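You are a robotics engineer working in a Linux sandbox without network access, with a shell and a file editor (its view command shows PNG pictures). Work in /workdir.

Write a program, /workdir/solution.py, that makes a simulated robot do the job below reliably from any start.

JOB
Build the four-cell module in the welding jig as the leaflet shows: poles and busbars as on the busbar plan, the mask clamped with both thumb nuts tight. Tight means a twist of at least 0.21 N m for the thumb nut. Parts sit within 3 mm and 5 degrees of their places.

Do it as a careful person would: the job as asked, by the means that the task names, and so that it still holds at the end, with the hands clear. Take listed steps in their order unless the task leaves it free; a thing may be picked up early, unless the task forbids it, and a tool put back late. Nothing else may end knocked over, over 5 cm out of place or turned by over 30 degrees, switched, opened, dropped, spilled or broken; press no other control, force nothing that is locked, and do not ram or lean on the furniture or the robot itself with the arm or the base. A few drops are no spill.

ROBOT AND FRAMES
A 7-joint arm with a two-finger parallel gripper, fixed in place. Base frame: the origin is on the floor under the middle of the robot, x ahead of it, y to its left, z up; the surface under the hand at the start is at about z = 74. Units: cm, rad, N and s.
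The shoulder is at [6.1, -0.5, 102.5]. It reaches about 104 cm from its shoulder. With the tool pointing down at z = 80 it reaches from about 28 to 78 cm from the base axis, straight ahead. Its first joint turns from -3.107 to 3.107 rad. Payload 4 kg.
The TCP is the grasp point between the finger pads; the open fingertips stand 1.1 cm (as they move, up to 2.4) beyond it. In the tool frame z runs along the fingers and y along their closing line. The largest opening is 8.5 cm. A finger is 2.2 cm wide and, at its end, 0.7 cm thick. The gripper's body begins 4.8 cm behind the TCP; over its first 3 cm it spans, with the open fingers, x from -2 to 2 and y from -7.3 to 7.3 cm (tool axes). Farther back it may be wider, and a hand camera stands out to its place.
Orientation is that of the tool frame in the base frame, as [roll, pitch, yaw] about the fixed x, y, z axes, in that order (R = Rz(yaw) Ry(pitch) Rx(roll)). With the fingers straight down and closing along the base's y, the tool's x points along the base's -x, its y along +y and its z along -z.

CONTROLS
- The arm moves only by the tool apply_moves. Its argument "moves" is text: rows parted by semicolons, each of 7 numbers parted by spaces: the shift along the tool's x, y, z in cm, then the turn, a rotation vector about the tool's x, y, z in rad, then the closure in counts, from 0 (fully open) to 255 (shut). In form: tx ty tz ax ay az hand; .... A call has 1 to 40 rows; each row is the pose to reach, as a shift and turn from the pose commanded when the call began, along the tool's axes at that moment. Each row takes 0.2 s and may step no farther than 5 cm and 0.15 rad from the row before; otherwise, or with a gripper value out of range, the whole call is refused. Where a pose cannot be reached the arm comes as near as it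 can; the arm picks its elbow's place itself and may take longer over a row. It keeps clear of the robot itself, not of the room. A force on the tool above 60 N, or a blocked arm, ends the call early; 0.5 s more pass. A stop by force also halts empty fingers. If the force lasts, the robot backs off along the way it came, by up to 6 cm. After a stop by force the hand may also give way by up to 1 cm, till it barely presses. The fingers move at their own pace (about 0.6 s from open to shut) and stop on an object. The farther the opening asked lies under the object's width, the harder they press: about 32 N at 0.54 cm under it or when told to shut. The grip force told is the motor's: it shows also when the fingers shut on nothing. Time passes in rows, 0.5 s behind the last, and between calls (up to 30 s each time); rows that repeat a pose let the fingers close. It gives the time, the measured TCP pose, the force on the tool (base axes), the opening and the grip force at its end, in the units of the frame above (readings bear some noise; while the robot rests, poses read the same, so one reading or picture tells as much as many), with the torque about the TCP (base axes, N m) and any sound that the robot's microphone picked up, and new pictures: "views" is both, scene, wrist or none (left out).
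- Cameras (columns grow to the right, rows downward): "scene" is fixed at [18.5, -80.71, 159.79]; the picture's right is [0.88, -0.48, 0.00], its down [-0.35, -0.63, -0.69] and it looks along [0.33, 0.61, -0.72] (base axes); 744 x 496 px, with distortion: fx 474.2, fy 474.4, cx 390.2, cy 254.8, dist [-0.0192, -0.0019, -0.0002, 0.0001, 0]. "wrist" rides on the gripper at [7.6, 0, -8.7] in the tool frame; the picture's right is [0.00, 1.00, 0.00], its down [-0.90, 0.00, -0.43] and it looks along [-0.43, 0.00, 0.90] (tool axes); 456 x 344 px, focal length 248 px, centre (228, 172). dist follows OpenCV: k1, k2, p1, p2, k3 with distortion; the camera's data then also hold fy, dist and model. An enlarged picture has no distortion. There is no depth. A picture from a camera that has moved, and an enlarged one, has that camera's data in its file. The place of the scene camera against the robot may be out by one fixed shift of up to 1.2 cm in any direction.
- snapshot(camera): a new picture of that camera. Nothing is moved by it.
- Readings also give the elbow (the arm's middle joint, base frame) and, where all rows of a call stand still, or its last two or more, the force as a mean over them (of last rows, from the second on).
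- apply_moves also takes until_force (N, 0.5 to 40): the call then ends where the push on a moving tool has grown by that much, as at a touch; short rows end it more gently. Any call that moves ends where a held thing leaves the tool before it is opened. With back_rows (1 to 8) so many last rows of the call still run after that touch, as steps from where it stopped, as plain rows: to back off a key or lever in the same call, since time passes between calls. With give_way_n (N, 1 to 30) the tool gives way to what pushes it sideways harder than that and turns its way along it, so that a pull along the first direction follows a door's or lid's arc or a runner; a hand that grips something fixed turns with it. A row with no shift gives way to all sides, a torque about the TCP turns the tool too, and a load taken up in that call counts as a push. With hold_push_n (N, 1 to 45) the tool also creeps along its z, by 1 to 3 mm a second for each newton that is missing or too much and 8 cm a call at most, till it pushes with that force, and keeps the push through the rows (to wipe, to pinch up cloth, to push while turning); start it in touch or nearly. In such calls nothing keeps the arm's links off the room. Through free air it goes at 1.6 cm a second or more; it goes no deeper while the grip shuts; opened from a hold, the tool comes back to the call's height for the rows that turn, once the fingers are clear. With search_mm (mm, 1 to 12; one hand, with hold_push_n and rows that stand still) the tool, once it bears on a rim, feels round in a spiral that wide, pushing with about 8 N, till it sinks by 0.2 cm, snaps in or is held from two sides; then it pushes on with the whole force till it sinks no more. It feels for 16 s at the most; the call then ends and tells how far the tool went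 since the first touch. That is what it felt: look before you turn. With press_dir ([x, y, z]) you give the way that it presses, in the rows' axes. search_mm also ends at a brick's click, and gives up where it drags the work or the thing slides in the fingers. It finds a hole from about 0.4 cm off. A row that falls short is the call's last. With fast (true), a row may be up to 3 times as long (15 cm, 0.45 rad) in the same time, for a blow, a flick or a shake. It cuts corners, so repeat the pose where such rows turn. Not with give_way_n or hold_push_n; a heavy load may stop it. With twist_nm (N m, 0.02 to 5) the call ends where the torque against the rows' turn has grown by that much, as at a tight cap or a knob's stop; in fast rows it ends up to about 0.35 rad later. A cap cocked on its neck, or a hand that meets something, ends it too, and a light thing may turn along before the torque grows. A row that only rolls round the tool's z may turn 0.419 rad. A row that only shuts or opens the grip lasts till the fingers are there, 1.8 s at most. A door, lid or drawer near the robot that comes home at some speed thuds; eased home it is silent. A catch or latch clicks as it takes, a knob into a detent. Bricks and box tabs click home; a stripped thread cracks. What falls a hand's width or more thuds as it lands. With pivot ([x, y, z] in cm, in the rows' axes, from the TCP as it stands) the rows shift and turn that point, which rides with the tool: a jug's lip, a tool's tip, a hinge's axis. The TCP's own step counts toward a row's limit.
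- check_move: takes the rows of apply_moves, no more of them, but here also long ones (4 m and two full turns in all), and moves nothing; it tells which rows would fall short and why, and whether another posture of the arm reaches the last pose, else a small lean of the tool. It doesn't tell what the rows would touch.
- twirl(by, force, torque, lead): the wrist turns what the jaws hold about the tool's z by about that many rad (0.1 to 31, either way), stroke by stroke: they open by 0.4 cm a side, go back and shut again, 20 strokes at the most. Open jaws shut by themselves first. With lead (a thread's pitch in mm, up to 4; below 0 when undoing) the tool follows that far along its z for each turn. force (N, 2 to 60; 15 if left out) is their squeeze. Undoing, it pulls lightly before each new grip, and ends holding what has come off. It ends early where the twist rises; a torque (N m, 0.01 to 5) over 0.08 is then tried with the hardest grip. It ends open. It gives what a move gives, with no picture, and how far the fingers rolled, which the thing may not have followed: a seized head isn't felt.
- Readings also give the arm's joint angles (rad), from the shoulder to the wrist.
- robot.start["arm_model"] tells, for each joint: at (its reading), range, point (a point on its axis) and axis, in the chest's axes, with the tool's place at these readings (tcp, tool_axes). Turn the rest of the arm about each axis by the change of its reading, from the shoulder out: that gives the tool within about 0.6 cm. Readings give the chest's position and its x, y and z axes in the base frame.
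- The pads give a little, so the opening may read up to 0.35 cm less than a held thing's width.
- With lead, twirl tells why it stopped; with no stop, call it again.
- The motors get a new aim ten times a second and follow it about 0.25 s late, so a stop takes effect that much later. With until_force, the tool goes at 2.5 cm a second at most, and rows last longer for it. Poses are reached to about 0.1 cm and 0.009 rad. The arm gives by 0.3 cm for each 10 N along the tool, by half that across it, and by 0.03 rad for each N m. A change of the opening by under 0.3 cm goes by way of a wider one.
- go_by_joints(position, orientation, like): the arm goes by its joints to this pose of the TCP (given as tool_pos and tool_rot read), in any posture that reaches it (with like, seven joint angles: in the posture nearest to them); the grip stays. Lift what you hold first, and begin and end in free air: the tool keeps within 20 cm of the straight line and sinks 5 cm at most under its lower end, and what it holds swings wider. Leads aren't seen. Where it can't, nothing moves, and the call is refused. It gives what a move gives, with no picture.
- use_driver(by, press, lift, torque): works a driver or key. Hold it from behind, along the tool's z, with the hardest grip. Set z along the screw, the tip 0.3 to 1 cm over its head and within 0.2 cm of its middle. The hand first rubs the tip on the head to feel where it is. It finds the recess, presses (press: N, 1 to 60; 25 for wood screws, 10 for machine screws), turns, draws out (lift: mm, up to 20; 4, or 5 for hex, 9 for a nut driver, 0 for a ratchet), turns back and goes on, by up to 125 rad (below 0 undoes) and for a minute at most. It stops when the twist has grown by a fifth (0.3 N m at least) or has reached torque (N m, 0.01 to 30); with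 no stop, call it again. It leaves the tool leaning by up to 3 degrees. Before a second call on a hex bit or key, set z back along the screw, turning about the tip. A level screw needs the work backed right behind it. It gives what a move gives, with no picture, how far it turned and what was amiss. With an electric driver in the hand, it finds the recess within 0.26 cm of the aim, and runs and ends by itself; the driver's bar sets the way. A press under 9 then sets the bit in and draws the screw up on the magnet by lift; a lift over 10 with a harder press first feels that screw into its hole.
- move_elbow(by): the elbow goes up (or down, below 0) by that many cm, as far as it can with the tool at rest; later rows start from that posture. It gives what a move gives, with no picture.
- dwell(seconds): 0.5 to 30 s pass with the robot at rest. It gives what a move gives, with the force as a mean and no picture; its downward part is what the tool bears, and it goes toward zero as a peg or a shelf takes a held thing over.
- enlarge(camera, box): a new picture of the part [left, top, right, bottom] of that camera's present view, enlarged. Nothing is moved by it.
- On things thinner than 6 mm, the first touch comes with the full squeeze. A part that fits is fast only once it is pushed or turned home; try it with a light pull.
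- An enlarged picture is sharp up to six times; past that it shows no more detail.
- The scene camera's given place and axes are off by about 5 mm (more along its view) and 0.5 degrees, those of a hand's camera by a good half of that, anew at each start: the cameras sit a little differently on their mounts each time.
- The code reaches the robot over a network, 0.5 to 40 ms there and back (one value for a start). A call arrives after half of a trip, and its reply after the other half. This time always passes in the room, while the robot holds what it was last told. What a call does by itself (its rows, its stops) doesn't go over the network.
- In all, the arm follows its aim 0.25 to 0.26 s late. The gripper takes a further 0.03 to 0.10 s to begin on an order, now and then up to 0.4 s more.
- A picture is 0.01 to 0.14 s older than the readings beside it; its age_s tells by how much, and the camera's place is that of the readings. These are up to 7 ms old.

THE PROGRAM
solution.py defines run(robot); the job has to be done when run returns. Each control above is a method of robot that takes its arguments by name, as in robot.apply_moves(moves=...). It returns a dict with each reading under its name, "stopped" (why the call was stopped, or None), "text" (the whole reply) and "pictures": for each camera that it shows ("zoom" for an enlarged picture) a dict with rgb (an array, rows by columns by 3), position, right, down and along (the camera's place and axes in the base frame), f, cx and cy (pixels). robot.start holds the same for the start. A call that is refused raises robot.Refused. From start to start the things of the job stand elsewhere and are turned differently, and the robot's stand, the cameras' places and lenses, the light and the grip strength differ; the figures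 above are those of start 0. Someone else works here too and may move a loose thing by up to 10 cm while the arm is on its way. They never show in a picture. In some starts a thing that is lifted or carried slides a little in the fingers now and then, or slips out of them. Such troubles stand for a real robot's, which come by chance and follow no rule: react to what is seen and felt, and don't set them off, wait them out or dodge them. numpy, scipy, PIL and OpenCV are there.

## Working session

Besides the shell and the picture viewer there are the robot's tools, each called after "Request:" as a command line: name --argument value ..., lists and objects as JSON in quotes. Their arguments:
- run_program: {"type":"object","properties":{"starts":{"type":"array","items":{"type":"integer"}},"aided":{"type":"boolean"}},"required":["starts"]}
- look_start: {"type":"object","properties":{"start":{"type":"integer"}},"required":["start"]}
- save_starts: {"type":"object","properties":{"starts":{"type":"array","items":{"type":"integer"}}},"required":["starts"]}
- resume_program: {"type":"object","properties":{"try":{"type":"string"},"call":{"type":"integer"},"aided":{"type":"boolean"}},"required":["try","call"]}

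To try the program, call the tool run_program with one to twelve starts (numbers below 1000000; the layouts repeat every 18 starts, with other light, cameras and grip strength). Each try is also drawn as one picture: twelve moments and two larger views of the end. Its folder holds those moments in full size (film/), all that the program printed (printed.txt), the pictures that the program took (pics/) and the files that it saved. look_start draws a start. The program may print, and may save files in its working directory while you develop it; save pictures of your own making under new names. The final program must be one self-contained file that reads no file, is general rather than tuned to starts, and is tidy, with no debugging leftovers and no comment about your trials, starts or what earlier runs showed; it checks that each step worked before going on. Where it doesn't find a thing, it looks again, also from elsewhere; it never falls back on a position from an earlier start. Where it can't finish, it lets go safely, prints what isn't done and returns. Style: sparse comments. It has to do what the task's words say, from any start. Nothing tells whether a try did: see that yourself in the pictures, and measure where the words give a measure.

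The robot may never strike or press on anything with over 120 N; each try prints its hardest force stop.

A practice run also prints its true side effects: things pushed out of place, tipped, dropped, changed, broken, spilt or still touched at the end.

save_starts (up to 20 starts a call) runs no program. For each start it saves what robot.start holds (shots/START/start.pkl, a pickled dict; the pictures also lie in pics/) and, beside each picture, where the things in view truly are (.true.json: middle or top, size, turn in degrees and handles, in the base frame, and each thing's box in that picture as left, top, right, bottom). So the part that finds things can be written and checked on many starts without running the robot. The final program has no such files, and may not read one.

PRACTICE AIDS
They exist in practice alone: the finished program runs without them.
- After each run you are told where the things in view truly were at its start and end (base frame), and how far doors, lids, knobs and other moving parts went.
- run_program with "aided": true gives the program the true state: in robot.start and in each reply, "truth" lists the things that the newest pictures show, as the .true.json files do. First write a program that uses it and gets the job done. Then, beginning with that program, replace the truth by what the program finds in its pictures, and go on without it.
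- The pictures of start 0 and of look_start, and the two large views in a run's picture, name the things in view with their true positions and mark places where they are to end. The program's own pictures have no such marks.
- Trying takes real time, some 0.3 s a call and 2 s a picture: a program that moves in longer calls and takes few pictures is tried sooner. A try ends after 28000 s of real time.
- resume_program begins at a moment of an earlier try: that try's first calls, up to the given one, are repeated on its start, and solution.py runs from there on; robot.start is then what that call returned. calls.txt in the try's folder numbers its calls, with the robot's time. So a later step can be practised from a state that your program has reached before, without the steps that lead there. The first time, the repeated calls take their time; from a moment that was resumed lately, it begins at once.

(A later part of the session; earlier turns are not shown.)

```bash
cd /workdir/dev && cat e_find.py f_bench.py
```

```text
# ---------------------------------------------------------------- finding things

TABLE_COLOUR = np.array([81.5, 118, 100])
HALF_TURN = pose(rotation=rot(PI * EZ))
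UPRIGHT, ON_FACE, ON_EDGE, LEANING = (rot(v) for v in (0 * EZ, PI / 2 * EY, PI / 2 * EX, -PI / 3 * EY))
ROLLED = [UPRIGHT, rot(0.75 * EX), ON_EDGE, rot(PI * EX)]

# How to look for a shape: the colour at its middle, the ways it may rest, the heights above the table that it
# may rest at, and the steps of the search in place and in yaw.
Look = collections.namedtuple("Look", "colour rests levels step yaw_step")
LOOKS = {
    JIG: Look(None, [UPRIGHT], (0,), 2, 0.15),
    RACK: Look(METAL, [UPRIGHT], (0,), 2, 0.1),
    TRAY: Look(METAL, [UPRIGHT], (0,), 2, 0.1),
    LEAFLET: Look(None, [LEANING], (-3.6,), 1.6, 0.08),
    PLAN: Look(None, [LEANING], (-3.6,), 1.6, 0.1),
    CELL: Look(BLUE, [UPRIGHT, ON_FACE, ON_EDGE], (0, 1), 1, 0.26),
    PLATE: Look(BLACK, [UPRIGHT, ON_FACE, ON_EDGE], (0, 1), 1, 0.26),
    SEPARATOR: Look(CREAM, [UPRIGHT, ON_FACE], (0, 0.8), 1, 0.2),
    COVER: Look(ORANGE, [UPRIGHT], (0.4, 1.8), 1, 0.1),
    MASK: Look(METAL, [UPRIGHT], (0.6,), 1, 0.07),
    NUT: Look(BRASS, ROLLED[:3], (0, 0.8), 0.7, 0.5),
    LINK: Look(METAL, ROLLED, (0, 0.8, 1.8), 0.5, 0.26),
    RED_BAR: Look(COPPER, ROLLED, (0, 0.8, 1.8), 0.5, 0.26),
    BLACK_BAR: Look(COPPER, ROLLED, (0, 0.8, 1.8), 0.5, 0.26),
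}


def balance(views):
    """Takes the green of the table as the reference for all colours."""
    pixels = np.vstack([view.rgb[::4, ::4].reshape(-1, 3) for view in views]).astype(float)
    red, green, blue = pixels.T
    table = (green > 1.2 * red) & (green > 1.05 * blue) & (green > 40)
    if table.sum() < 500:
        raise Trouble("the table is not in sight")
    View.gain = TABLE_COLOUR / np.median(pixels[table], axis=0)


def ramp(value, zero, one):
    return np.clip((value - zero) / (one - zero), 0, 1)


def colour_maps(view):
    """For each colour how well each pixel matches it; the last layer tells where the hand is not in the way."""
    if "colours" not in view.cache:
        rgb = (cv2.GaussianBlur(view.rgb, (0, 0), 0.5) * View.gain).astype(np.float32)
        light = rgb.max(2)
        warm, cool = (np.log((rgb[..., k] + 8) / (rgb[..., 1] + 8)) for k in (0, 2))
        grey = ramp(np.abs(warm), 0.16, 0.08)
        maps = [None] * 12
        maps[GREEN] = ramp(warm, -0.15, -0.25) * ramp(cool, 0.06, -0.02)
        maps[BLUE] = ramp(cool, 0.08, 0.2) * ramp(warm, -0.15, -0.3)
        maps[RED] = ramp(warm, 0.22, 0.4) * ramp(cool / np.maximum(warm, 0.1), -0.6, -0.35)
        maps[BLACK] = ramp(light, 100, 55) * ramp(warm, -0.27, -0.16) * ramp(warm, 0.45, 0.25) * ramp(cool, 0.2, 0.1)
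        maps[CREAM] = grey * ramp(cool, -0.025, -0.055) * ramp(cool, -0.26, -0.18) * ramp(light, 40, 65)
        maps[ORANGE] = ramp(warm, 0.25, 0.4) * ramp(cool, -0.15, -0.3)
        maps[METAL] = grey * ramp(np.abs(cool), 0.12, 0.06) * ramp(light, 45, 80)
        maps[BRASS] = ramp(cool, -0.2, -0.36) * ramp(warm, -0.25, -0.1) * ramp(warm / np.minimum(cool, -0.1), -0.75, -0.5)
        maps[COPPER] = ramp(warm, 0.08, 0.2) * ramp(cool, -0.03, -0.12)
        maps[WHITE] = grey * ramp(np.abs(cool + 0.03), 0.16, 0.1) * ramp(light, 90, 130)
        maps[HOLE] = ramp(light / cv2.dilate(light, np.ones((7, 7), np.uint8)), 0.85, 0.6)
        grid = np.stack(np.meshgrid(*(np.arange(2, n, 4.0) for n in view.size)), -1)
        far = view.eye + 30 * view.rays(grid.reshape(-1, 2))
        free = ~blocked(far, view.eye, hand_shape(view.opening), view.tool, 0.1).reshape(grid.shape[:2])
        maps[-1] = cv2.resize(free.astype(np.float32), tuple(view.size), interpolation=cv2.INTER_NEAREST)
        view.cache["colours"] = np.round(255 * np.stack(maps)).astype(np.uint8).reshape(12, -1)
    return view.cache["colours"]


def edge_maps(view, blur):
    """The picture's edges as doubled-angle vectors, spread by so many pixels."""
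    if "edges" not in view.cache:
        dx, dy = (cv2.Sobel(view.smooth(), cv2.CV_32F, k, 1 - k, scale=1 / 8) for k in (1, 0))
        doubled = np.sum(dx * dx - dy * dy, 2) + 2j * np.sum(dx * dy, 2)
        strength = np.sqrt(np.abs(doubled)).astype(np.float32)
        angle = np.angle(doubled) / 2
        grid = np.stack(np.meshgrid(*(np.arange(n) for n in view.size)), -1)
        step = np.stack([np.cos(angle), np.sin(angle)], -1)
        crest = (strength >= sample(strength, grid + step)) & (strength > sample(strength, grid - step))
        view.cache["edges"] = (crest * ramp(strength, 1.5, 6) * np.exp(2j * angle)).astype(np.complex64)
    if blur not in view.cache:
        pair = view.cache["edges"].view(np.float32).reshape(view.size[1], view.size[0], 2)
        view.cache[blur] = (cv2.GaussianBlur(pair, (0, 0), blur) * (2.5 * blur)).view(np.complex64).ravel()
    return view.cache[blur]


def look_up(view, local):
    """Flat pixel indices of points in the camera's frame, and how far each can be seen."""
    scale = np.float32(view.f) / np.maximum(local[..., 2], 1)
    u, v = (np.floor(local[..., k] * scale + np.float32(view.centre[k] + 0.5)).astype(np.int32) for k in (0, 1))
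    inside = (u >= 0) & (u < view.size[0]) & (v >= 0) & (v < view.size[1]) & (local[..., 2] > 3)
    index = (v * view.size[0] + u) * inside
    return index, inside & (colour_maps(view)[-1][index] > 0)


def votes(points, views, colour):
    """The share of views in which each point shows that colour."""
    total, count = 0, 0.5
    for view in views:
        index, seen = look_up(view, apply(inv(view.pose), points))
        total, count = total + seen * (colour_maps(view)[colour][index] / 255), count + seen
    return total / count


def thinned(rows, count):
    return rows[np.random.default_rng(0).permutation(len(rows))[:count]].astype(np.float32)


def rate(shape, poses, views, spread, count=60):
    """How well the shape, at each of many poses, explains the colours and the edges in the views."""
    spots = thinned(shape.spots, count)
    rows = thinned(shape.rows[(shape.rows[:, 13] >= 0.5) & (shape.rows[:, 14] == 0)], count)
    corners = rows[:, :3] - 0.3 * rows[:, 12:13] * (rows[:, 6:9] + rows[:, 9:12])
    colours = spots[:, 6].astype(int)
    sums = np.zeros((4, len(poses)))
    for view in views:
        local = (inv(view.pose) @ poses).astype(np.float32)
        middle = local[:, :3, :3] @ shape.middle + local[:, :3, 3]
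        near = np.all(np.abs(middle[:, :2]) < middle[:, 2:] * view.size / 2 / view.f + shape.radius * 0.6, axis=1)
        if not near.any():
            continue
        R, t = local[near, :3, :3].transpose(0, 2, 1), local[near, None, :3, 3]
        eye = -np.einsum("nij,nj->ni", R, t[:, 0])
        distance = np.linalg.norm(middle[near], axis=1)[:, None].astype(np.float32)

        def facing(points, normals):
            return (eye @ normals.T - np.sum(points * normals, 1)) / distance

        index, seen = look_up(view, spots[:, :3] @ R + t)
        weight = seen * ramp(facing(spots[:, :3], spots[:, 3:6]), 0.05, 0.4)
        sums[0, near] += np.sum(weight * colour_maps(view)[colours, index], 1) / 255
        sums[1, near] += weight.sum(1)

        points, tangents = corners @ R + t, rows[:, 3:6] @ R
        index, seen = look_up(view, points)
        a, b = facing(corners, rows[:, 6:9]), facing(corners, rows[:, 9:12])
        crease = (np.minimum(a, b) > 0) & (np.sum(rows[:, 6:9] * rows[:, 9:12], 1) < 0.9)
        weight = seen * (np.maximum(a, b) > 0.1) * np.where(crease, np.float32(0.3), np.float32(1))
        along = tangents[..., :2] * points[..., 2:] - points[..., :2] * tangents[..., 2:]
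        along = along[..., 0] - 1j * along[..., 1]
        blur = float(np.clip(np.round(spread * view.f / np.median(distance)), 1, 9))
        match = -(edge_maps(view, blur)[index] * along ** 2).real / (np.abs(along) ** 2 + 1e-6)
        sums[2, near] += np.sum(weight * np.clip(match, 0, 1), 1)
        sums[3, near] += weight.sum(1)
    return sums[0] / (sums[1] + 0.1 * len(spots)), sums[2] / (sums[3] + 0.1 * len(rows))


def merit(shape, poses, views, spread, count=60):
    colour, edges = rate(shape, poses, views, spread, count)
    return colour * (0.15 + edges)


def placed(shape, middles, rotations):
    poses = np.tile(np.eye(4), (len(middles), 1, 1))
    poses[:, :3, :3] = rotations
    poses[:, :3, 3] = middles - poses[:, :3, :3] @ shape.middle
    return poses


def climb(shape, T, views, sizes, rounds=5):
    """Improves a pose by trying random changes of shrinking size."""
    random = np.random.default_rng(1)
    for shrink in 0.68 ** np.arange(rounds):
        change = random.normal(size=(90, 6)) * sizes * shrink
        change[0] = 0
        poses = placed(shape, apply(T, shape.middle) + change[:, :3],
                       Rotation.from_rotvec(change[:, 3:]).as_matrix() @ T[:3, :3])
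        scores = merit(shape, poses, views, 0.6 * sizes[0] * shrink ** 0.5, 110)
        best = np.argsort(-scores)[:6]
        T = placed(shape, apply(T, shape.middle) + change[best, :3].mean(0, keepdims=True),
                   rot(change[best, 3:].mean(0)) @ T[:3, :3])[0]
    return T, scores[best].mean()


def settle(body, views, scene, reaches=(0.5, 0.25, 0.12), slack=FREE):
    """Fits the body's edges, level if that does as well; its score then also reflects its colours."""
    shape = body.shape
    fit([body], views, scene, reaches, slack)
    if shape in (CELL, JIG) and np.argmax(rate(shape, np.array([body.T, body.T @ HALF_TURN]), views, 0.1, 200)[0]):
        body.T = body.T @ HALF_TURN
        fit([body], views, scene, reaches[1:], slack)
    k = np.argmax(np.abs(body.T[2, :3]))
    tilt = aligning(body.T[:3, k] * np.sign(body.T[2, k]), EZ)
    if np.linalg.norm(tilt) < min(0.9 / shape.radius, 0.4) and (shape, k) != (SEPARATOR, 2):
        level = Body(shape, turned(body.T, tilt, body.middle))
        tops = [other.T[2, 3] + rise for other in scene if other.shape in (TABLE, JIG, RACK, TRAY)
                for rise in ((0, 1) if other.shape is TRAY else (0,))]
        drop = min([top - lowest(shape, level.T) for top in tops] + [1], key=abs)
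        level.T[2, 3] += drop * (abs(drop) < 0.4)
        fit([level], views, [other for other in scene if other is not body], reaches[1:], LEVEL)
        if level.score > body.score - 0.04:
            body.T, body.score = level.T, level.score
    body.score *= rate(shape, body.T[None], views, 0.1, 200)[0][0] ** 0.5


def levelled(T, height=None):
    """The nearest upright pose."""
    position = T[:3, 3] if height is None else [T[0, 3], T[1, 3], height]
    return pose(position, rot(aligning(T[:3, 2], EZ)) @ T[:3, :3])


def seed_poses(shape, views, places, ground, obstacles):
    """Likely poses of the shape, the likeliest first."""
    look = LOOKS[shape]
    seeds = []
    for rest, level in itertools.product(look.rests, look.levels):
        span = 0.7 if rest is LEANING else PI / 2 if rest is UPRIGHT else PI
        yaws = Rotation.from_rotvec(np.arange(-span, span - 0.01, look.yaw_step)[:, None] * EZ).as_matrix()
        height = ground + level + np.abs(rest[2]) @ (shape.high - shape.low) / 2
        middles = np.column_stack([places, np.full(len(places), height)])
        middles = middles[clearance(DOT, placed(DOT, middles, UPRIGHT), obstacles, 0) > -0.5]
        if look.colour is not None:
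            vote = votes(middles, views, look.colour)
            keep = np.argsort(-vote)[:4000 if look.colour == METAL else 700]
            middles = middles[keep[vote[keep] > (0.1 if look.colour == BLUE else 0.3)]]
        seeds.append(placed(shape, np.repeat(middles, len(yaws), 0), np.tile(yaws @ rest, (len(middles), 1, 1))))
    seeds = np.concatenate(seeds)
    for count, keep in ((20, 10000), (70, 2500)):
        scores = np.concatenate([merit(shape, part, views, 0.6 * look.step, count)
                                 for part in np.array_split(seeds, len(seeds) // 5000 + 1)])
        seeds = seeds[np.argsort(-scores)[:keep]]
    return seeds[clearance(shape, seeds, obstacles, 0) > -0.5 - 0.5 * look.step]


def overlaps(body, others):
    thickness = np.min(body.shape.high - body.shape.low)
    return any(clearance(body.shape, body.T, [other])[0] < -min(0.5, thickness / 3 if other.shape is body.shape else 1)
               for other in others)


def seek(shape, count, views, places, ground, scene, good=0.42):
    """Up to so many bodies of this shape, with their middles near some of the places (x, y)."""
    step, yaw_step = LOOKS[shape].step, LOOKS[shape].yaw_step
    obstacles = [body for body in scene if body.shape is not TABLE]
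    seeds = seed_poses(shape, views, places, ground, obstacles)
    tilt = 0.02 if step > 1 else 0.07
    sizes = np.r_[0.6 * step, 0.6 * step, 0.3, tilt, tilt, 0.5 * yaw_step]
    found, tried = [], []
    while len(found) < count:
        climbed = []
        while len(seeds) and len(climbed) < 10:
            climbed.append(climb(shape, seeds[0], views, sizes))
            middles = seeds[:, :3, :3] @ shape.middle + seeds[:, :3, 3]
            alike = np.abs(np.einsum("nij,ij->nj", seeds[:, :3, :3], seeds[0, :3, :3]))[:, 2 * (shape is NUT):].min(1) > 0.85
            seeds = seeds[(np.linalg.norm(middles - middles[0], axis=1) > 2.2 * step) | ~alike]
        for T, _ in sorted(climbed, key=lambda pair: -pair[1])[:5]:
            tried.append(Body(shape, T))
            settle(tried[-1], views, scene + found, (0.6 * step, 0.3 * step, 0.12))
        tried = [body for body in tried if body.score > good and not overlaps(body, obstacles + found)]
        if not tried:
            return found and found + seek(shape, count - len(found), views, places, ground, scene + found, good)
        found.append(max(tried, key=lambda body: body.score))
        tried.remove(found[-1])
        seeds = seeds[clearance(shape, seeds, found[-1:], 0) > -0.1]
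    return found


# ---------------------------------------------------------------- what stands on the table

TABLE_HEIGHT = 74.0
STOCK = {CELL: 4, PLATE: 2, COVER: 1, SEPARATOR: 3, MASK: 1, NUT: 2, RED_BAR: 1, BLACK_BAR: 1, LINK: 3}
BUSBARS = (RED_BAR, BLACK_BAR, LINK)
BESIDE_JIG = {TRAY: (-3.5, -30.5, -0.4), RACK: (-2.5, 30, -0.4)}


class Bench:
    """The fixtures and the parts, where they were last seen."""

    def __init__(self):
        self.table = Body(TABLE, pose([50, 0, TABLE_HEIGHT]))
        self.jig = self.tray = self.rack = self.border = None
        self.fixtures, self.loose, self.mounted = [self.table], [], []

    @property
    def ground(self):
        return self.table.T[2, 3]

    def scene(self, but=None):
        return [body for body in self.fixtures + self.loose + self.mounted if body is not but]

    def inset(self, places):
        """How far within the table's border each place lies."""
        sides = unit(np.roll(self.border, -1, 0) - self.border)
        within = places[:, None] - self.border
        return np.min(sides[:, 0] * within[..., 1] - sides[:, 1] * within[..., 0], axis=1)

    def places(self, step, centre=None, radius=None, beyond=1.5):
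        """A grid of places on the table, or on the part of it round a centre."""
        low, high = self.border.min(0) - beyond, self.border.max(0) + beyond
        grid = np.stack(np.meshgrid(*(np.arange(a, b, step) for a, b in zip(low, high))), -1).reshape(-1, 2)
        if centre is None:
            centre, radius = np.zeros(2), 93 + beyond
        grid = grid[np.linalg.norm(grid - centre[:2], axis=1) < radius]
        return grid[self.inset(grid) > -beyond]

    def find_fixtures(self, views):
        balance(views)
        grid = np.array(list(itertools.product(range(10, 96), range(-90, 91), [self.ground])))
        green = (votes(grid, views, GREEN) > 0.55).reshape(86, 181).astype(np.uint8)
        green = cv2.morphologyEx(green, cv2.MORPH_OPEN, np.ones((3, 3), np.uint8)).ravel() > 0
        self.border = cv2.convexHull(grid[green, :2].astype(np.float32))[:, 0].astype(float)
        found = seek(JIG, 1, views, self.places(2), self.ground, [], 0.2)
        if not found:
            raise Trouble("the jig is not in sight")
        self.jig = Body(JIG, levelled(found[0].T, self.ground + 1.2))
        fit([self.jig], views, (), (1, 0.5, 0.25), LEVEL, calibrate=True)
        self.tray, self.rack = (Body(shape, self.jig.T @ pose(place)) for shape, place in BESIDE_JIG.items())
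        self.fixtures = [self.table, self.jig, self.tray, self.rack]
        for body in (self.tray, self.rack):
            fit([body], views, self.fixtures, (1.5, 0.7, 0.3), LEVEL)
            if body.score < 0.4:
                for found in seek(body.shape, 1, views, self.places(2), self.ground, self.scene(body), 0.3):
                    body.T = levelled(found.T, self.ground + 0.8)
        fit(self.fixtures[1:], views, self.fixtures, (0.5, 0.25), LEVEL, calibrate=True)
        if self.jig.score < 0.4:
            raise Trouble("the jig is not clearly in sight")
        for shape in (LEAFLET, PLAN):
            places = self.places(LOOKS[shape].step, beyond=20)
            places = places[places[:, 0] > self.jig.T[0, 3] + 10]
            self.fixtures += seek(shape, 1, views, places, self.ground, self.fixtures, 0.3)

    def missing(self, shape):
        return STOCK[shape] - sum(body.shape is shape for body in self.loose + self.mounted)

    def find_parts(self, shapes, views, centre=None, radius=None, ground=None):
        """Looks for those parts of these shapes that are not accounted for."""
        for shape in shapes:
            if self.missing(shape) > 0:
                places = self.places(LOOKS[shape].step, centre, radius)
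                self.loose += seek(shape, self.missing(shape), views, places, ground or self.ground, self.scene())
```

```bash
cd /workdir/dev && cat g_move.py h_handle.py i_job.py
```

```text
# ---------------------------------------------------------------- moving about and looking

CRUISE = 19.0


class Dropped(Trouble):
    """The part has left the fingers."""


class Mover:
    """Takes the hand across the table, clear of what stands there, and keeps the bench up to date."""

    def __init__(self, robot):
        self.robot, self.arm, self.bench = robot, Arm(robot), Bench()
        self.held = None

    def room(self, poses, opening, held=None, but=None):
        """The gap that the hand and what it holds leave at each of the poses."""
        scene = self.bench.scene(but)
        gaps = clearance(hand_shape(opening, True), poses, scene)
        return gaps if held is None else np.minimum(gaps, clearance(held.shape, poses @ held.T, scene))

    def way_up(self, T, opening, held=None, but=None):
        """A path from T to the height at which the hand crosses the table, or None."""
        low = lowest(hand_shape(opening, True), T)
        if held is not None:
            low = min(low, lowest(held.shape, T @ held.T))
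        rise = self.bench.ground + CRUISE - low
        if rise <= 0:
            return [T]
        inward = -self.arm.outward(T[:3, 3])
        ways = [[rise * EZ]] + [[min(first, rise) * EZ, rise * EZ + back * inward]
                                for back in (4, 8, 13, 18) for first in (12, 7, 3, 0.5)]
        ways.insert(5, [rise * T[:3, 2] / min(T[2, 2], -0.5)])
        best, best_gap = None, -0.15
        for way in ways:
            path = [T] + [shifted(T, shift) for shift in way]
            if all(self.arm.reaches(P) for P in path[1:]):
                poses = dense(path)
                gaps = self.room(poses, opening, held, but)
                wanted = np.minimum(gaps[0] + 0.08 * np.arange(len(poses)), 1.2)
                if np.all(gaps >= wanted - 0.05):
                    return path
                if gaps.min() - min(gaps[0], 0.3) > best_gap:
                    best, best_gap = path, gaps.min() - min(gaps[0], 0.3)
        return best

    def go(self, path, speed=3.5, **options):
        """Follows a path; anything but the touch that was asked for is trouble."""
        done = self.arm.follow(path, speed, **options)
        if self.held is not None and self.arm.width < 0.6 * self.held.width - 0.1:
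            raise Dropped("the %s slipped out of the fingers" % self.held.shape.name)
        if not done and not options:
            raise Trouble("the arm was stopped: %s" % (self.arm.reply["stopped"] or "out of reach"))
        return done

    def travel(self, T):
        arm, opening = self.arm, self.arm.width
        up, down = (self.way_up(P, opening, self.held) for P in (arm.aim, T))
        if down is None:
            raise Trouble("there is no free way to the place")
        up = up or [arm.aim, backed(arm.aim, 10)]
        spin = arm.present_spin()
        spin += wrap(arm.spin(up[-1]) - spin)
        routes = []
        for bow in ((0, 0), (0, 4), (-6, 2), (-6, 8), (6, 4), (-14, 6), (-14, 14)):
            path = arm.arc(up[-1], down[-1], spin, arm.spin(down[-1]), bow)
            merit_ = min(self.room(np.array(path), opening, self.held).min(), 1.8)
            routes.append((merit_ - 2 * (not all(arm.reaches(P) for P in path[:-1])), path))
            if routes[-1][0] >= 1.8:
                break
        merit_, path = max(routes, key=lambda route: round(route[0], 1))
        if merit_ < -1.7:
            raise Trouble("there is no free way across the table")
        self.go(up[1:] + path + down[-2::-1])

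    def picture(self, target=None, radius=None):
        """The wrist camera's whole view, or the part of it round a point."""
        if target is None:
            return View(self.robot.snapshot(camera="wrist")["pictures"]["wrist"], self.arm.width)
        whole = self.robot.start["pictures"]["wrist"]
        size = np.array(whole["rgb"].shape[1::-1])
        local = apply(inv(self.arm.measured() @ CAMERA_MOUNT @ View.fix), target)
        half = np.clip(radius / local[2] * whole["f"] / size[1], 1 / 12, 0.5) * size
        centre = np.clip(local[:2] / local[2] * whole["f"] + size / 2, half, size - half)
        box = np.round(np.r_[centre - half, centre + half]).astype(int).tolist()
        return View(self.robot.enlarge(camera="wrist", box=box)["pictures"]["zoom"], self.arm.width)

    def viewpoint(self, target, distance, spin, slant=(0, 0)):
        """A tool pose from which the camera looks at the target; slant leans the tool outward and to the left."""
        out = self.arm.outward(target)
        for farther, more in itertools.product((0, 5, 10), (0, 0.2, -0.2, 0.4, 0.6)):
            z = unit(-EZ + (slant[0] + more) * out + slant[1] * np.cross(EZ, out))
            T = self.arm.with_spin(target - 18 * z, z, spin)
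            T = shifted(T, target - apply(T @ CAMERA_MOUNT, (distance + farther) * unit([0, -0.12, 1])))
            if self.arm.allows(T, 0.5) and self.room(T[None], MAX_OPENING)[0] > 2.5 and self.way_up(T, MAX_OPENING):
                return T
        return None

    def look_round(self, target, distance, stations, shots):
        """Pictures from several sides; a station is (spin, slant) and a shot is (point, radius)."""
        if abs(stations[0][0] - self.arm.present_spin()) > abs(stations[-1][0] - self.arm.present_spin()):
            stations = stations[::-1]
        views = []
        for spin, slant in stations:
            T = self.viewpoint(target, distance, spin, slant)
            if T is not None:
                self.travel(T)
                self.arm.rest()
                views += [self.picture(*shot) for shot in shots]
        return views

    def survey(self, radius=46, turn=0.0):
        """Pictures of the whole table, in two sweeps that look opposite ways."""
        arm = self.arm
        sweeps = [[(angle, PI / 2 + turn) for angle in (1.05, 0.6, 0.15, -0.3, -0.75)],
                  [(angle, -PI / 2 + turn) for angle in (-1.15, -0.7, -0.25, 0.2, 0.65)]]
        views = []
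        for angle, spin in sum(sweeps[::-1] if arm.present_spin() < 0 else sweeps, []):
            position = arm.shoulder * [1, 1, 0] + radius * heading(angle) + (self.bench.ground + 39) * EZ
            self.travel(arm.with_spin(position, -EZ, spin))
            views.append(self.picture())
        return views

    def calibrate(self, overview):
        """Fixes the jig's place and the camera's seat on the hand from close views of the jig."""
        bench = self.bench
        middle = apply(bench.jig.T, [-0.5, 0, 4])
        stations = [(-2.2, (0.3, 0)), (-1.3, (0, 0.4)), (-0.4, (-0.15, -0.3)), (0.4, (0.45, 0)), (1.3, (0, -0.4)),
                    (2.2, (0, 0.25))]
        views = self.look_round(middle, 29, stations, [(middle, 12)])
        fit([bench.jig, bench.tray, bench.rack], views + overview, bench.scene(), (0.4, 0.2, 0.12, 0.1),
            LEVEL + [0, 0, 0.3, 0, 0, 0], calibrate=True)
        bench.table.T[2, 3] = bench.jig.T[2, 3] - 1.2

    def look_for_busbars(self, centre, radius, ground=None):
        middle = np.r_[centre[:2], (ground or self.bench.ground) + 1.5]
        stations = [(-1.4, (0, 0)), (0.1, (0.25, 0)), (1.5, (0, 0))]
        views = self.look_round(middle, 27, stations, [(middle, radius)])
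        self.bench.find_parts(BUSBARS, views, middle, radius, ground)

    def take_stock(self):
        bench = self.bench
        self.arm.set_opening(MAX_OPENING)
        views = self.survey()
        bench.find_fixtures(views)
        bench.find_parts([CELL, PLATE], views)
        self.calibrate(views)
        bench.find_parts([SEPARATOR], views, bench.rack.middle, 13)
        bench.find_parts([COVER, SEPARATOR, MASK, NUT], views)
        self.look_for_busbars(apply(bench.tray.T, [-6.5, 0, 0]), 13)


# ---------------------------------------------------------------- gripping

Grip = collections.namedtuple("Grip", "T width")
Pick = collections.namedtuple("Pick", "grip opening run merit")

# The grip in which a part is fitted: the fingertips' height on it, the closing direction and the width.
FITTING = {CELL: (8.4, EY, 5.4), PLATE: (8.4, EY, 6.2), SEPARATOR: (7.6, EX, 0.3), COVER: (-0.15, EY, 5.4),
           MASK: (0.9, EY, 5.4), NUT: (0.3, EY, 2.72), LINK: (0.08, EY, 1.8), RED_BAR: (0.08, EY, 1.8),
           BLACK_BAR: (0.08, EY, 1.8)}


def make_grip(tip, approach, closing, width):
    return Grip(pose(tip - tip_reach(width) * approach, axes(approach, closing)), width)


def fitting_grips(shape):
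    height, closing, width = FITTING[shape]
    turns = np.arange(0, 2 * PI - 0.01, PI / 12 if shape is NUT else PI)
    shifts = (0, 1.5, -1.5, 3, -3) if shape in (COVER, MASK) else (0,)
    return [make_grip(np.array([x, 0, height]), -EZ, rot(turn * EZ) @ closing, width) for turn in turns for x in shifts]


@functools.cache
def turning_grips(shape):
    """Grips from all sides, for a part that has to be set down anew before it can be fitted."""
    size = shape.high - shape.low
    if shape is NUT:
        holds = [(heading(angle), size[0], 0.84 * EZ) for angle in np.arange(0, PI, PI / 12)]
        holds.append((EZ, size[2], 0.84 * EZ))
    elif shape in BUSBARS:
        holds = [(EX, size[0], 0.1 * EZ), (EY, size[1], 0.45 * EZ)]
    elif shape in (COVER, MASK):
        holds = [(EY, size[1], np.array([x, 0, shape.blocks[0, 2]])) for x in (0, 3, -3)]
    else:
        holds = [(axis, axis @ size, height * EZ) for axis in (EX, EY) for height in (8.6, 7.0, 5.5)]
    grips = []
    for (closing, width, centre), side, beyond in itertools.product(holds, (1, -1), (1.2, 0.7, 0.3, 0.0)):
        for angle in np.arange(0, 2 * PI - 0.01, PI / 16):
            approach = rot(angle * closing) @ (EX if closing[2] else -EZ)
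            grips.append(make_grip(centre + beyond * approach, approach, side * closing, width))
    return grips


@functools.cache
def skew_grips(shape):
    """Grips on two opposite edges of a part that lies flat and is too far off for the hand to stand square."""
    if shape not in (COVER, MASK, CELL, PLATE):
        return []
    centre, half = shape.blocks[0, :3], shape.blocks[0, 3:6]
    along, through = (EX, EZ) if shape in (COVER, MASK) else (EZ, EX)
    grips = []
    for skew, angle, shift, face in itertools.product((0.12, -0.12, 0.23, -0.23, 0.34, -0.34), np.arange(-3, 4) * 0.25,
                                                      (0, 2.5, -2.5), (1, -1)):
        closing = rot(skew * along) @ EY
        approach = rot(skew * along) @ rot(angle * EY) @ (face * through)
        edge = np.sign(closing) * half * (1 - along)
        depth = abs(edge @ approach) / np.cos(angle) ** 2
        for bite, side in itertools.product((0.9, 0.45), (1, -1)):
            grips.append(make_grip(centre + shift * along + (depth + bite) * approach, approach, side * closing,
                                   2 * edge @ closing))
    return grips


class Handler(Mover):
    """Picks parts up and sets them down."""

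    def picks(self, body, grips):
        """The grips that can be taken on the body where it is, the best first."""
        grips = [grip for grip in grips if lean(body.T @ grip.T) < 1.1 and self.arm.allows(body.T @ grip.T, 0.3)]
        picks = []
        for grip in grips:
            T = body.T @ grip.T
            shut = hand_shape(grip.width + 0.1, True)
            if self.room(T[None], grip.width, but=body)[0] < -0.08:
                continue
            if body.shape is not NUT and clearance(shut, T, [body])[0] < 0:
                continue
            depth = tip_reach(grip.width) - lowest(body.shape, inv(grip.T))
            run = min(depth, 4.5) + 1.2
            poses = np.array([backed(T, d) for d in np.arange(0.25, run + 0.5, 0.75)])
            options = []
            for spare in (2.2, 1.5, 1.0, 0.6):
                opening = min(grip.width + spare, MAX_OPENING)
                gap_ = self.room(poses, opening, but=body).min()
                options.append((min(gap_, (opening - grip.width) / 2), opening))
            gap_, opening = max(options, key=lambda option: round(option[0], 1))
            if gap_ > 0.05 and self.arm.reaches(poses[-1]):
                off_centre = np.linalg.norm((apply(inv(grip.T), body.shape.middle))[:2])
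                bite = min(depth, 2.5)
                merit_ = 2 * min(gap_, 0.7) + 0.5 * bite - 0.12 * off_centre - 0.1 * abs(self.arm.spin(T)) - lean(T) ** 2
                picks.append(Pick(grip, opening, run, merit_))
        return sorted(picks, key=lambda pick: -pick.merit)

    def feasible(self, body, pick):
        T = body.T @ pick.grip.T
        return (self.way_up(backed(T, pick.run), pick.opening) is not None
                and self.way_up(T, pick.grip.width, Body(body.shape, inv(pick.grip.T)), body) is not None)

    def free_spots(self, body):
        """Bare places on the table within easy reach, the roomiest first."""
        bench = self.bench
        places = bench.places(3.0)
        places = places[bench.inset(places) > 9]
        reach = np.linalg.norm(places - self.arm.shoulder[:2], axis=1)
        points = np.column_stack([places, np.full(len(places), bench.ground + 0.4)])
        others = [other for other in bench.scene(body) if other is not bench.table]
        free = clearance(DOT, placed(DOT, points, UPRIGHT), others, 12)
        score = free - 0.25 * np.abs(reach - 48) - 0.03 * np.linalg.norm(points - body.middle, axis=1)
        score[(free < 4) | (reach > 66) | (reach < 28)] = -np.inf
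        spots = []
        while len(spots) < 6 and np.isfinite(score.max()):
            spots.append(points[np.argmax(score)] - 0.4 * EZ)
            score[np.linalg.norm(points - spots[-1], axis=1) < 8] = -np.inf
        return spots

    def resting_place(self, body, grip, rest, spots):
        """A pose on the table in which the part can be left from this grip, or None."""
        held = Body(body.shape, inv(grip.T))
        options = []
        for rank, spot in enumerate(spots):
            for yaw in np.arange(0, 2 * PI, PI / 8):
                P = placed(body.shape, spot[None], rot(yaw * EZ) @ rest)[0]
                P[2, 3] += spot[2] - lowest(body.shape, P)
                T = P @ grip.T
                if self.arm.allows(T, 2):
                    out = self.arm.outward(spot)
                    options.append((0.25 * rank + 0.2 * abs(self.arm.spin(T)) + out @ (P[:3, 2] - T[:3, 2]), P))
        opening = min(grip.width + 1.5, MAX_OPENING)
        for _, P in sorted(options, key=lambda option: option[0]):
            T = P @ grip.T
            poses = np.array([backed(T, d) for d in (0, 1.5, 3, 5)])
            others = [other for other in self.bench.scene(body) if other is not self.bench.table]
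            if (self.room(T[None], grip.width, but=body)[0] > 0.05
                    and clearance(hand_shape(opening, True), poses, others).min() > 1.5
                    and clearance(body.shape, P, others)[0] > 2.5 and self.way_up(T, grip.width, held, body)):
                return P
        return None

    def plan(self, body, seats):
        """How to take the body: the pick, and the seat or else the resting place that it is carried to."""
        options = []
        for pick in self.picks(body, fitting_grips(body.shape)):
            for seat in seats(pick.grip):
                options.append((pick.merit + self.seat_merit(seat @ pick.grip.T), pick, seat))
        for _, pick, seat in sorted(options, key=lambda option: -option[0]):
            if self.arm.allows(seat @ pick.grip.T) and self.feasible(body, pick):
                return pick, seat, True
        spots = self.free_spots(body)
        rests = [UPRIGHT, ON_EDGE, ON_EDGE.T]
        if body.shape in (CELL, PLATE, SEPARATOR):
            rests[1:1] = ON_FACE, ON_FACE.T
        for grips in (turning_grips, skew_grips):
            picks = self.picks(body, grips(body.shape))
            for rest in rests:
                leans = [lean(pose(rotation=rest) @ pick.grip.T) for pick in picks]
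                ranked = sorted((angle ** 2 - pick.merit, i) for i, (angle, pick) in enumerate(zip(leans, picks)) if angle < 1.1)
                for pick in (picks[i] for _, i in ranked[:40]):
                    place = self.resting_place(body, pick.grip, rest, spots)
                    if place is not None and self.feasible(body, pick):
                        return pick, place, False
        raise Trouble("the %s cannot be gripped where it is" % body.shape.name)

    def seat_merit(self, T):
        """The camera sees most from the side of the jig's middle, and the wrist should stay off its stop."""
        toward = (self.bench.jig.T[:3, 3] - T[:3, 3]) @ T[:3, 0]
        return np.clip(0.1 * toward, -0.6, 0.6) - 2 * max(abs(self.arm.spin(T)) - 2.0, 0)

    def confirm(self, body, views):
        """Refits the body to fresh views; tells whether it is still there."""
        fresh = Body(body.shape, body.T.copy())
        settle(fresh, views, self.bench.scene(body), (0.5, 0.25, 0.12), np.array([0.5, 0.5, 0.15, 0.06, 0.06, 0.1]))
        if fresh.score < 0.42:
            return False
        body.T, body.score = fresh.T, fresh.score
        return True

    def take(self, body, seats):
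        """Looks closely at the body, grips it and lifts it. Returns where it is to go and whether that is its seat."""
        arm = self.arm
        pick = self.plan(body, seats)[0]
        T = backed(body.T @ pick.grip.T, pick.run)
        far = [P for P in (backed(T, d) for d in (11, 8, 5, 2)) if arm.reaches(P) and self.way_up(P, MAX_OPENING)
               and self.room(P[None], MAX_OPENING)[0] > 1]
        self.travel(far[0] if far else self.way_up(T, pick.opening)[-1])
        arm.rest()
        views = [self.picture(body.middle, body.shape.radius + 1.5)]
        if not self.confirm(body, views):
            raise Trouble("the %s is no longer where it was" % body.shape.name)
        pick, goal, final = self.plan(body, seats)
        arm.set_opening(pick.opening)
        self.approach(backed(body.T @ pick.grip.T, pick.run))
        arm.rest()
        views.append(self.picture(body.middle, body.shape.radius + 0.5))
        if not self.confirm(body, views[1:]) or not self.confirm(body, views):
            raise Trouble("the %s is no longer where it was" % body.shape.name)
        T = self.corrected(body.T @ pick.grip.T, views[-1])
        if not self.go([backed(T, pick.run - 0.3), T], 0.5, until_force=8):
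            self.go([backed(arm.aim, pick.run)], 1.0)
            raise Trouble("the fingers met something beside the %s" % body.shape.name)
        arm.set_opening(0)
        if abs(arm.width + 0.12 - pick.grip.width) > 0.4:
            width = arm.width
            arm.set_opening(pick.opening)
            self.go([backed(arm.aim, pick.run)], 1.0)
            raise Trouble("the grip on the %s is %.1f cm wide" % (body.shape.name, width))
        self.bench.loose.remove(body)
        self.held = Body(body.shape, inv(pick.grip.T), True)
        self.held.width = pick.grip.width
        self.go([shifted(arm.aim, 2.6 * EZ)], 0.7)
        return goal, final

    def approach(self, T):
        """Goes straight to a pose nearby if that way is free."""
        poses = dense([self.arm.aim, T])
        gaps = self.room(poses, self.arm.width, self.held)
        turn = abs(self.arm.spin(T) - self.arm.present_spin())
        if gap(poses[0], T)[0] < 20 and turn < 0.8 and gaps.min() > min(gaps[0], gaps[-1], 1) - 0.1:
            self.go([T], 2.5)
        else:
            self.travel(T)

    def corrected(self, T, view):
        """The pose to ask for so that the tool gets to T, given how it stands in this view."""
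        return T @ inv(view.tool) @ self.arm.aim

    def measure_hold(self):
        """Finds the part's pose between the fingers."""
        held = self.held
        self.arm.rest()
        view = self.picture(apply(self.arm.aim @ held.T, held.shape.middle), min(held.shape.radius, 9) + 0.6)
        slack = np.array([0.3, 0.03, 0.15, 0.004, 0.1, 0.004])
        fit([held], [view], self.bench.scene(), (0.5, 0.25, 0.1), slack)
        if held.score < 0.4:
            raise Trouble("the %s is not seen in the fingers" % held.shape.name)
        return view

    def let_go(self, run=4.0):
        """Opens the fingers and backs away from the part, which is returned as it then stands."""
        arm, held = self.arm, self.held
        body = Body(held.shape, arm.measured() @ held.T)
        poses = np.array([backed(arm.aim, d) for d in (0.3, 1, 2, 3)])
        openings = [min(held.width + spare, MAX_OPENING) for spare in (1.6, 1.1, 0.7)]
        self.held = None
        arm.set_opening(max(openings, key=lambda opening: round(min(self.room(poses, opening).min(), 0.2), 2)))
        self.go([backed(arm.aim, run)], 0.8)
        return body

    def set_down(self, place):
        self.travel(shifted(place, 4 * EZ) @ inv(self.held.T))
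        view = self.measure_hold()
        T = self.corrected(place @ inv(self.held.T), view)
        if self.go([shifted(T, 0.9 * EZ)], 0.5, until_force=8):
            self.go([shifted(T, -0.4 * EZ)], 0.12, until_force=3)
        self.bench.loose.append(self.let_go(5))


# ---------------------------------------------------------------- the job

# Heights above its seat at which a part enters something narrow.
GATES = {PLATE: (WALL_TOP,), SEPARATOR: (WALL_TOP,), CELL: (STACK_TOP, 9.8, WALL_TOP), COVER: (1.0, 0.4),
         LINK: (0.6,), RED_BAR: (0.6,), BLACK_BAR: (0.6,), MASK: (2.1, 0.45), NUT: (1.5,)}
QUARTER = rot(PI / 2 * EZ)
MASK_SEAT = BOSS_TOP + 0.15

# The module in the order of the leaflet, in the jig's frame: x to the back, y to the left.
STEPS = (
    [(PLATE, pose([0, y, 0], QUARTER)) for y in PLATE_SEATS]
    + [(SEPARATOR, pose([0, y, 0], QUARTER)) for y in SLOT_SEATS]
    + [(CELL, pose([0, y, 0], QUARTER.T if k % 2 else QUARTER)) for k, y in enumerate(CELL_SEATS)]
    + [(COVER, pose([0, 0, STACK_TOP], QUARTER))]
    + [(LINK, pose([x * POLE_ROW, y, BOSS_TOP], QUARTER)) for x, y in zip((1, -1, 1), SLOT_SEATS)]
    + [(shape, pose([-POLE_ROW, y, BOSS_TOP], QUARTER)) for shape, y in ((RED_BAR, 5.92), (BLACK_BAR, -5.92))]
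    + [(MASK, pose([0, 0, MASK_SEAT], QUARTER))]
    + [(NUT, pose([0, y, MASK_SEAT + 1.9])) for y in POST_SEATS]
)


class Builder(Handler):
    """Fits the parts one after the other."""

    def seats(self, shape, seat):
        """The poses that count as the seat, for a given grip."""
        seat = self.bench.jig.T @ seat
        if shape is NUT:
            return lambda grip: [seat @ pose(rotation=rot(angle * EZ)) for angle in np.arange(0, 2 * PI, PI / 6)]
        return lambda grip: [seat] if shape is CELL else [seat, seat @ HALF_TURN]

    def fetch(self, shape, seat):
        """Ends with such a part in the grip that it is fitted in; returns its seat."""
        for _ in range(4):
            bodies = [body for body in self.bench.loose if body.shape is shape]
            if not bodies:
                raise Trouble("no %s is in sight" % shape.name)
            body = min(bodies, key=lambda body: np.linalg.norm(body.middle - self.arm.shoulder) - 50 * body.T[2, 2])
            goal, final = self.take(body, self.seats(shape, seat))
            if final:
                return goal
            self.set_down(goal)
        raise Trouble("the %s could not be set upright" % shape.name)

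    def align(self, goal, rounds=3):
        """Brings the held part to a pose close by, checking in pictures."""
        for _ in range(rounds):
            view = self.measure_hold()
            now = view.tool @ self.held.T
            corners = np.array([self.held.shape.low, self.held.shape.high * [1, 1, 0]])
            if np.abs(apply(now, corners) - apply(goal, corners))[:, :2].max() < 0.035:
                break
            self.go([self.corrected(goal @ inv(self.held.T), view)], 0.5)

    def height(self, seat):
        return (self.arm.measured() @ self.held.T)[2, 3] - seat[2, 3]

    def insert(self, seat):
        arm, shape = self.arm, self.held.shape
        gates = GATES[shape]
        self.travel(shifted(seat, (gates[0] + 3) * EZ) @ inv(self.held.T))
        view = self.measure_hold()
        self.go([self.corrected(shifted(seat, (gates[0] + 0.4) * EZ) @ inv(self.held.T), view)], 1.0)
        self.align(shifted(seat, (gates[0] + 0.4) * EZ))
        for gate in gates:
            for attempt in range(6):
                if self.height(seat) > gate + 0.6:
                    self.go([shifted(arm.aim, (gate + 0.35 - self.height(seat)) * EZ)], 0.5, until_force=8)
                if self.go([shifted(arm.aim, (max(gate - 0.45, 0.15) - self.height(seat)) * EZ)], 0.12, until_force=4):
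                    break
                self.go([shifted(arm.aim, (gate + 0.35 - self.height(seat)) * EZ)], 0.5)
                self.align(shifted(seat, (gate + 0.35) * EZ), 2)
            else:
                raise Trouble("the %s does not go in" % shape.name)
        if self.height(seat) > 0.6:
            self.go([shifted(arm.aim, (0.35 - self.height(seat)) * EZ)], 0.5, until_force=10)
        self.go([shifted(arm.aim, (-0.3 - self.height(seat)) * EZ)], 0.12, until_force=5)

    def screw_on(self, seat):
        arm = self.arm
        self.travel(shifted(seat, 4.5 * EZ) @ inv(self.held.T))
        view = self.measure_hold()
        self.go([self.corrected(shifted(seat, 1.9 * EZ) @ inv(self.held.T), view)], 1.0)
        self.align(shifted(seat, 1.9 * EZ))
        self.go([shifted(arm.aim, -1.5 * EZ)], 0.1, until_force=4)
        for _ in range(4):
            reply = arm.run("twirl", by=31, force=15, torque=0.3, lead=1.25)
            if reply["stopped"]:
                break

    def build(self):
        self.take_stock()
        for shape, seat in STEPS:
            seat = self.fetch(shape, seat)
            if shape is NUT:
                self.screw_on(seat)
            else:
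                self.insert(seat)
            body = self.let_go()
            body.T = seat
            self.bench.mounted.append(body)
            self.picture()


def run(robot):
    Builder(robot).build()
```

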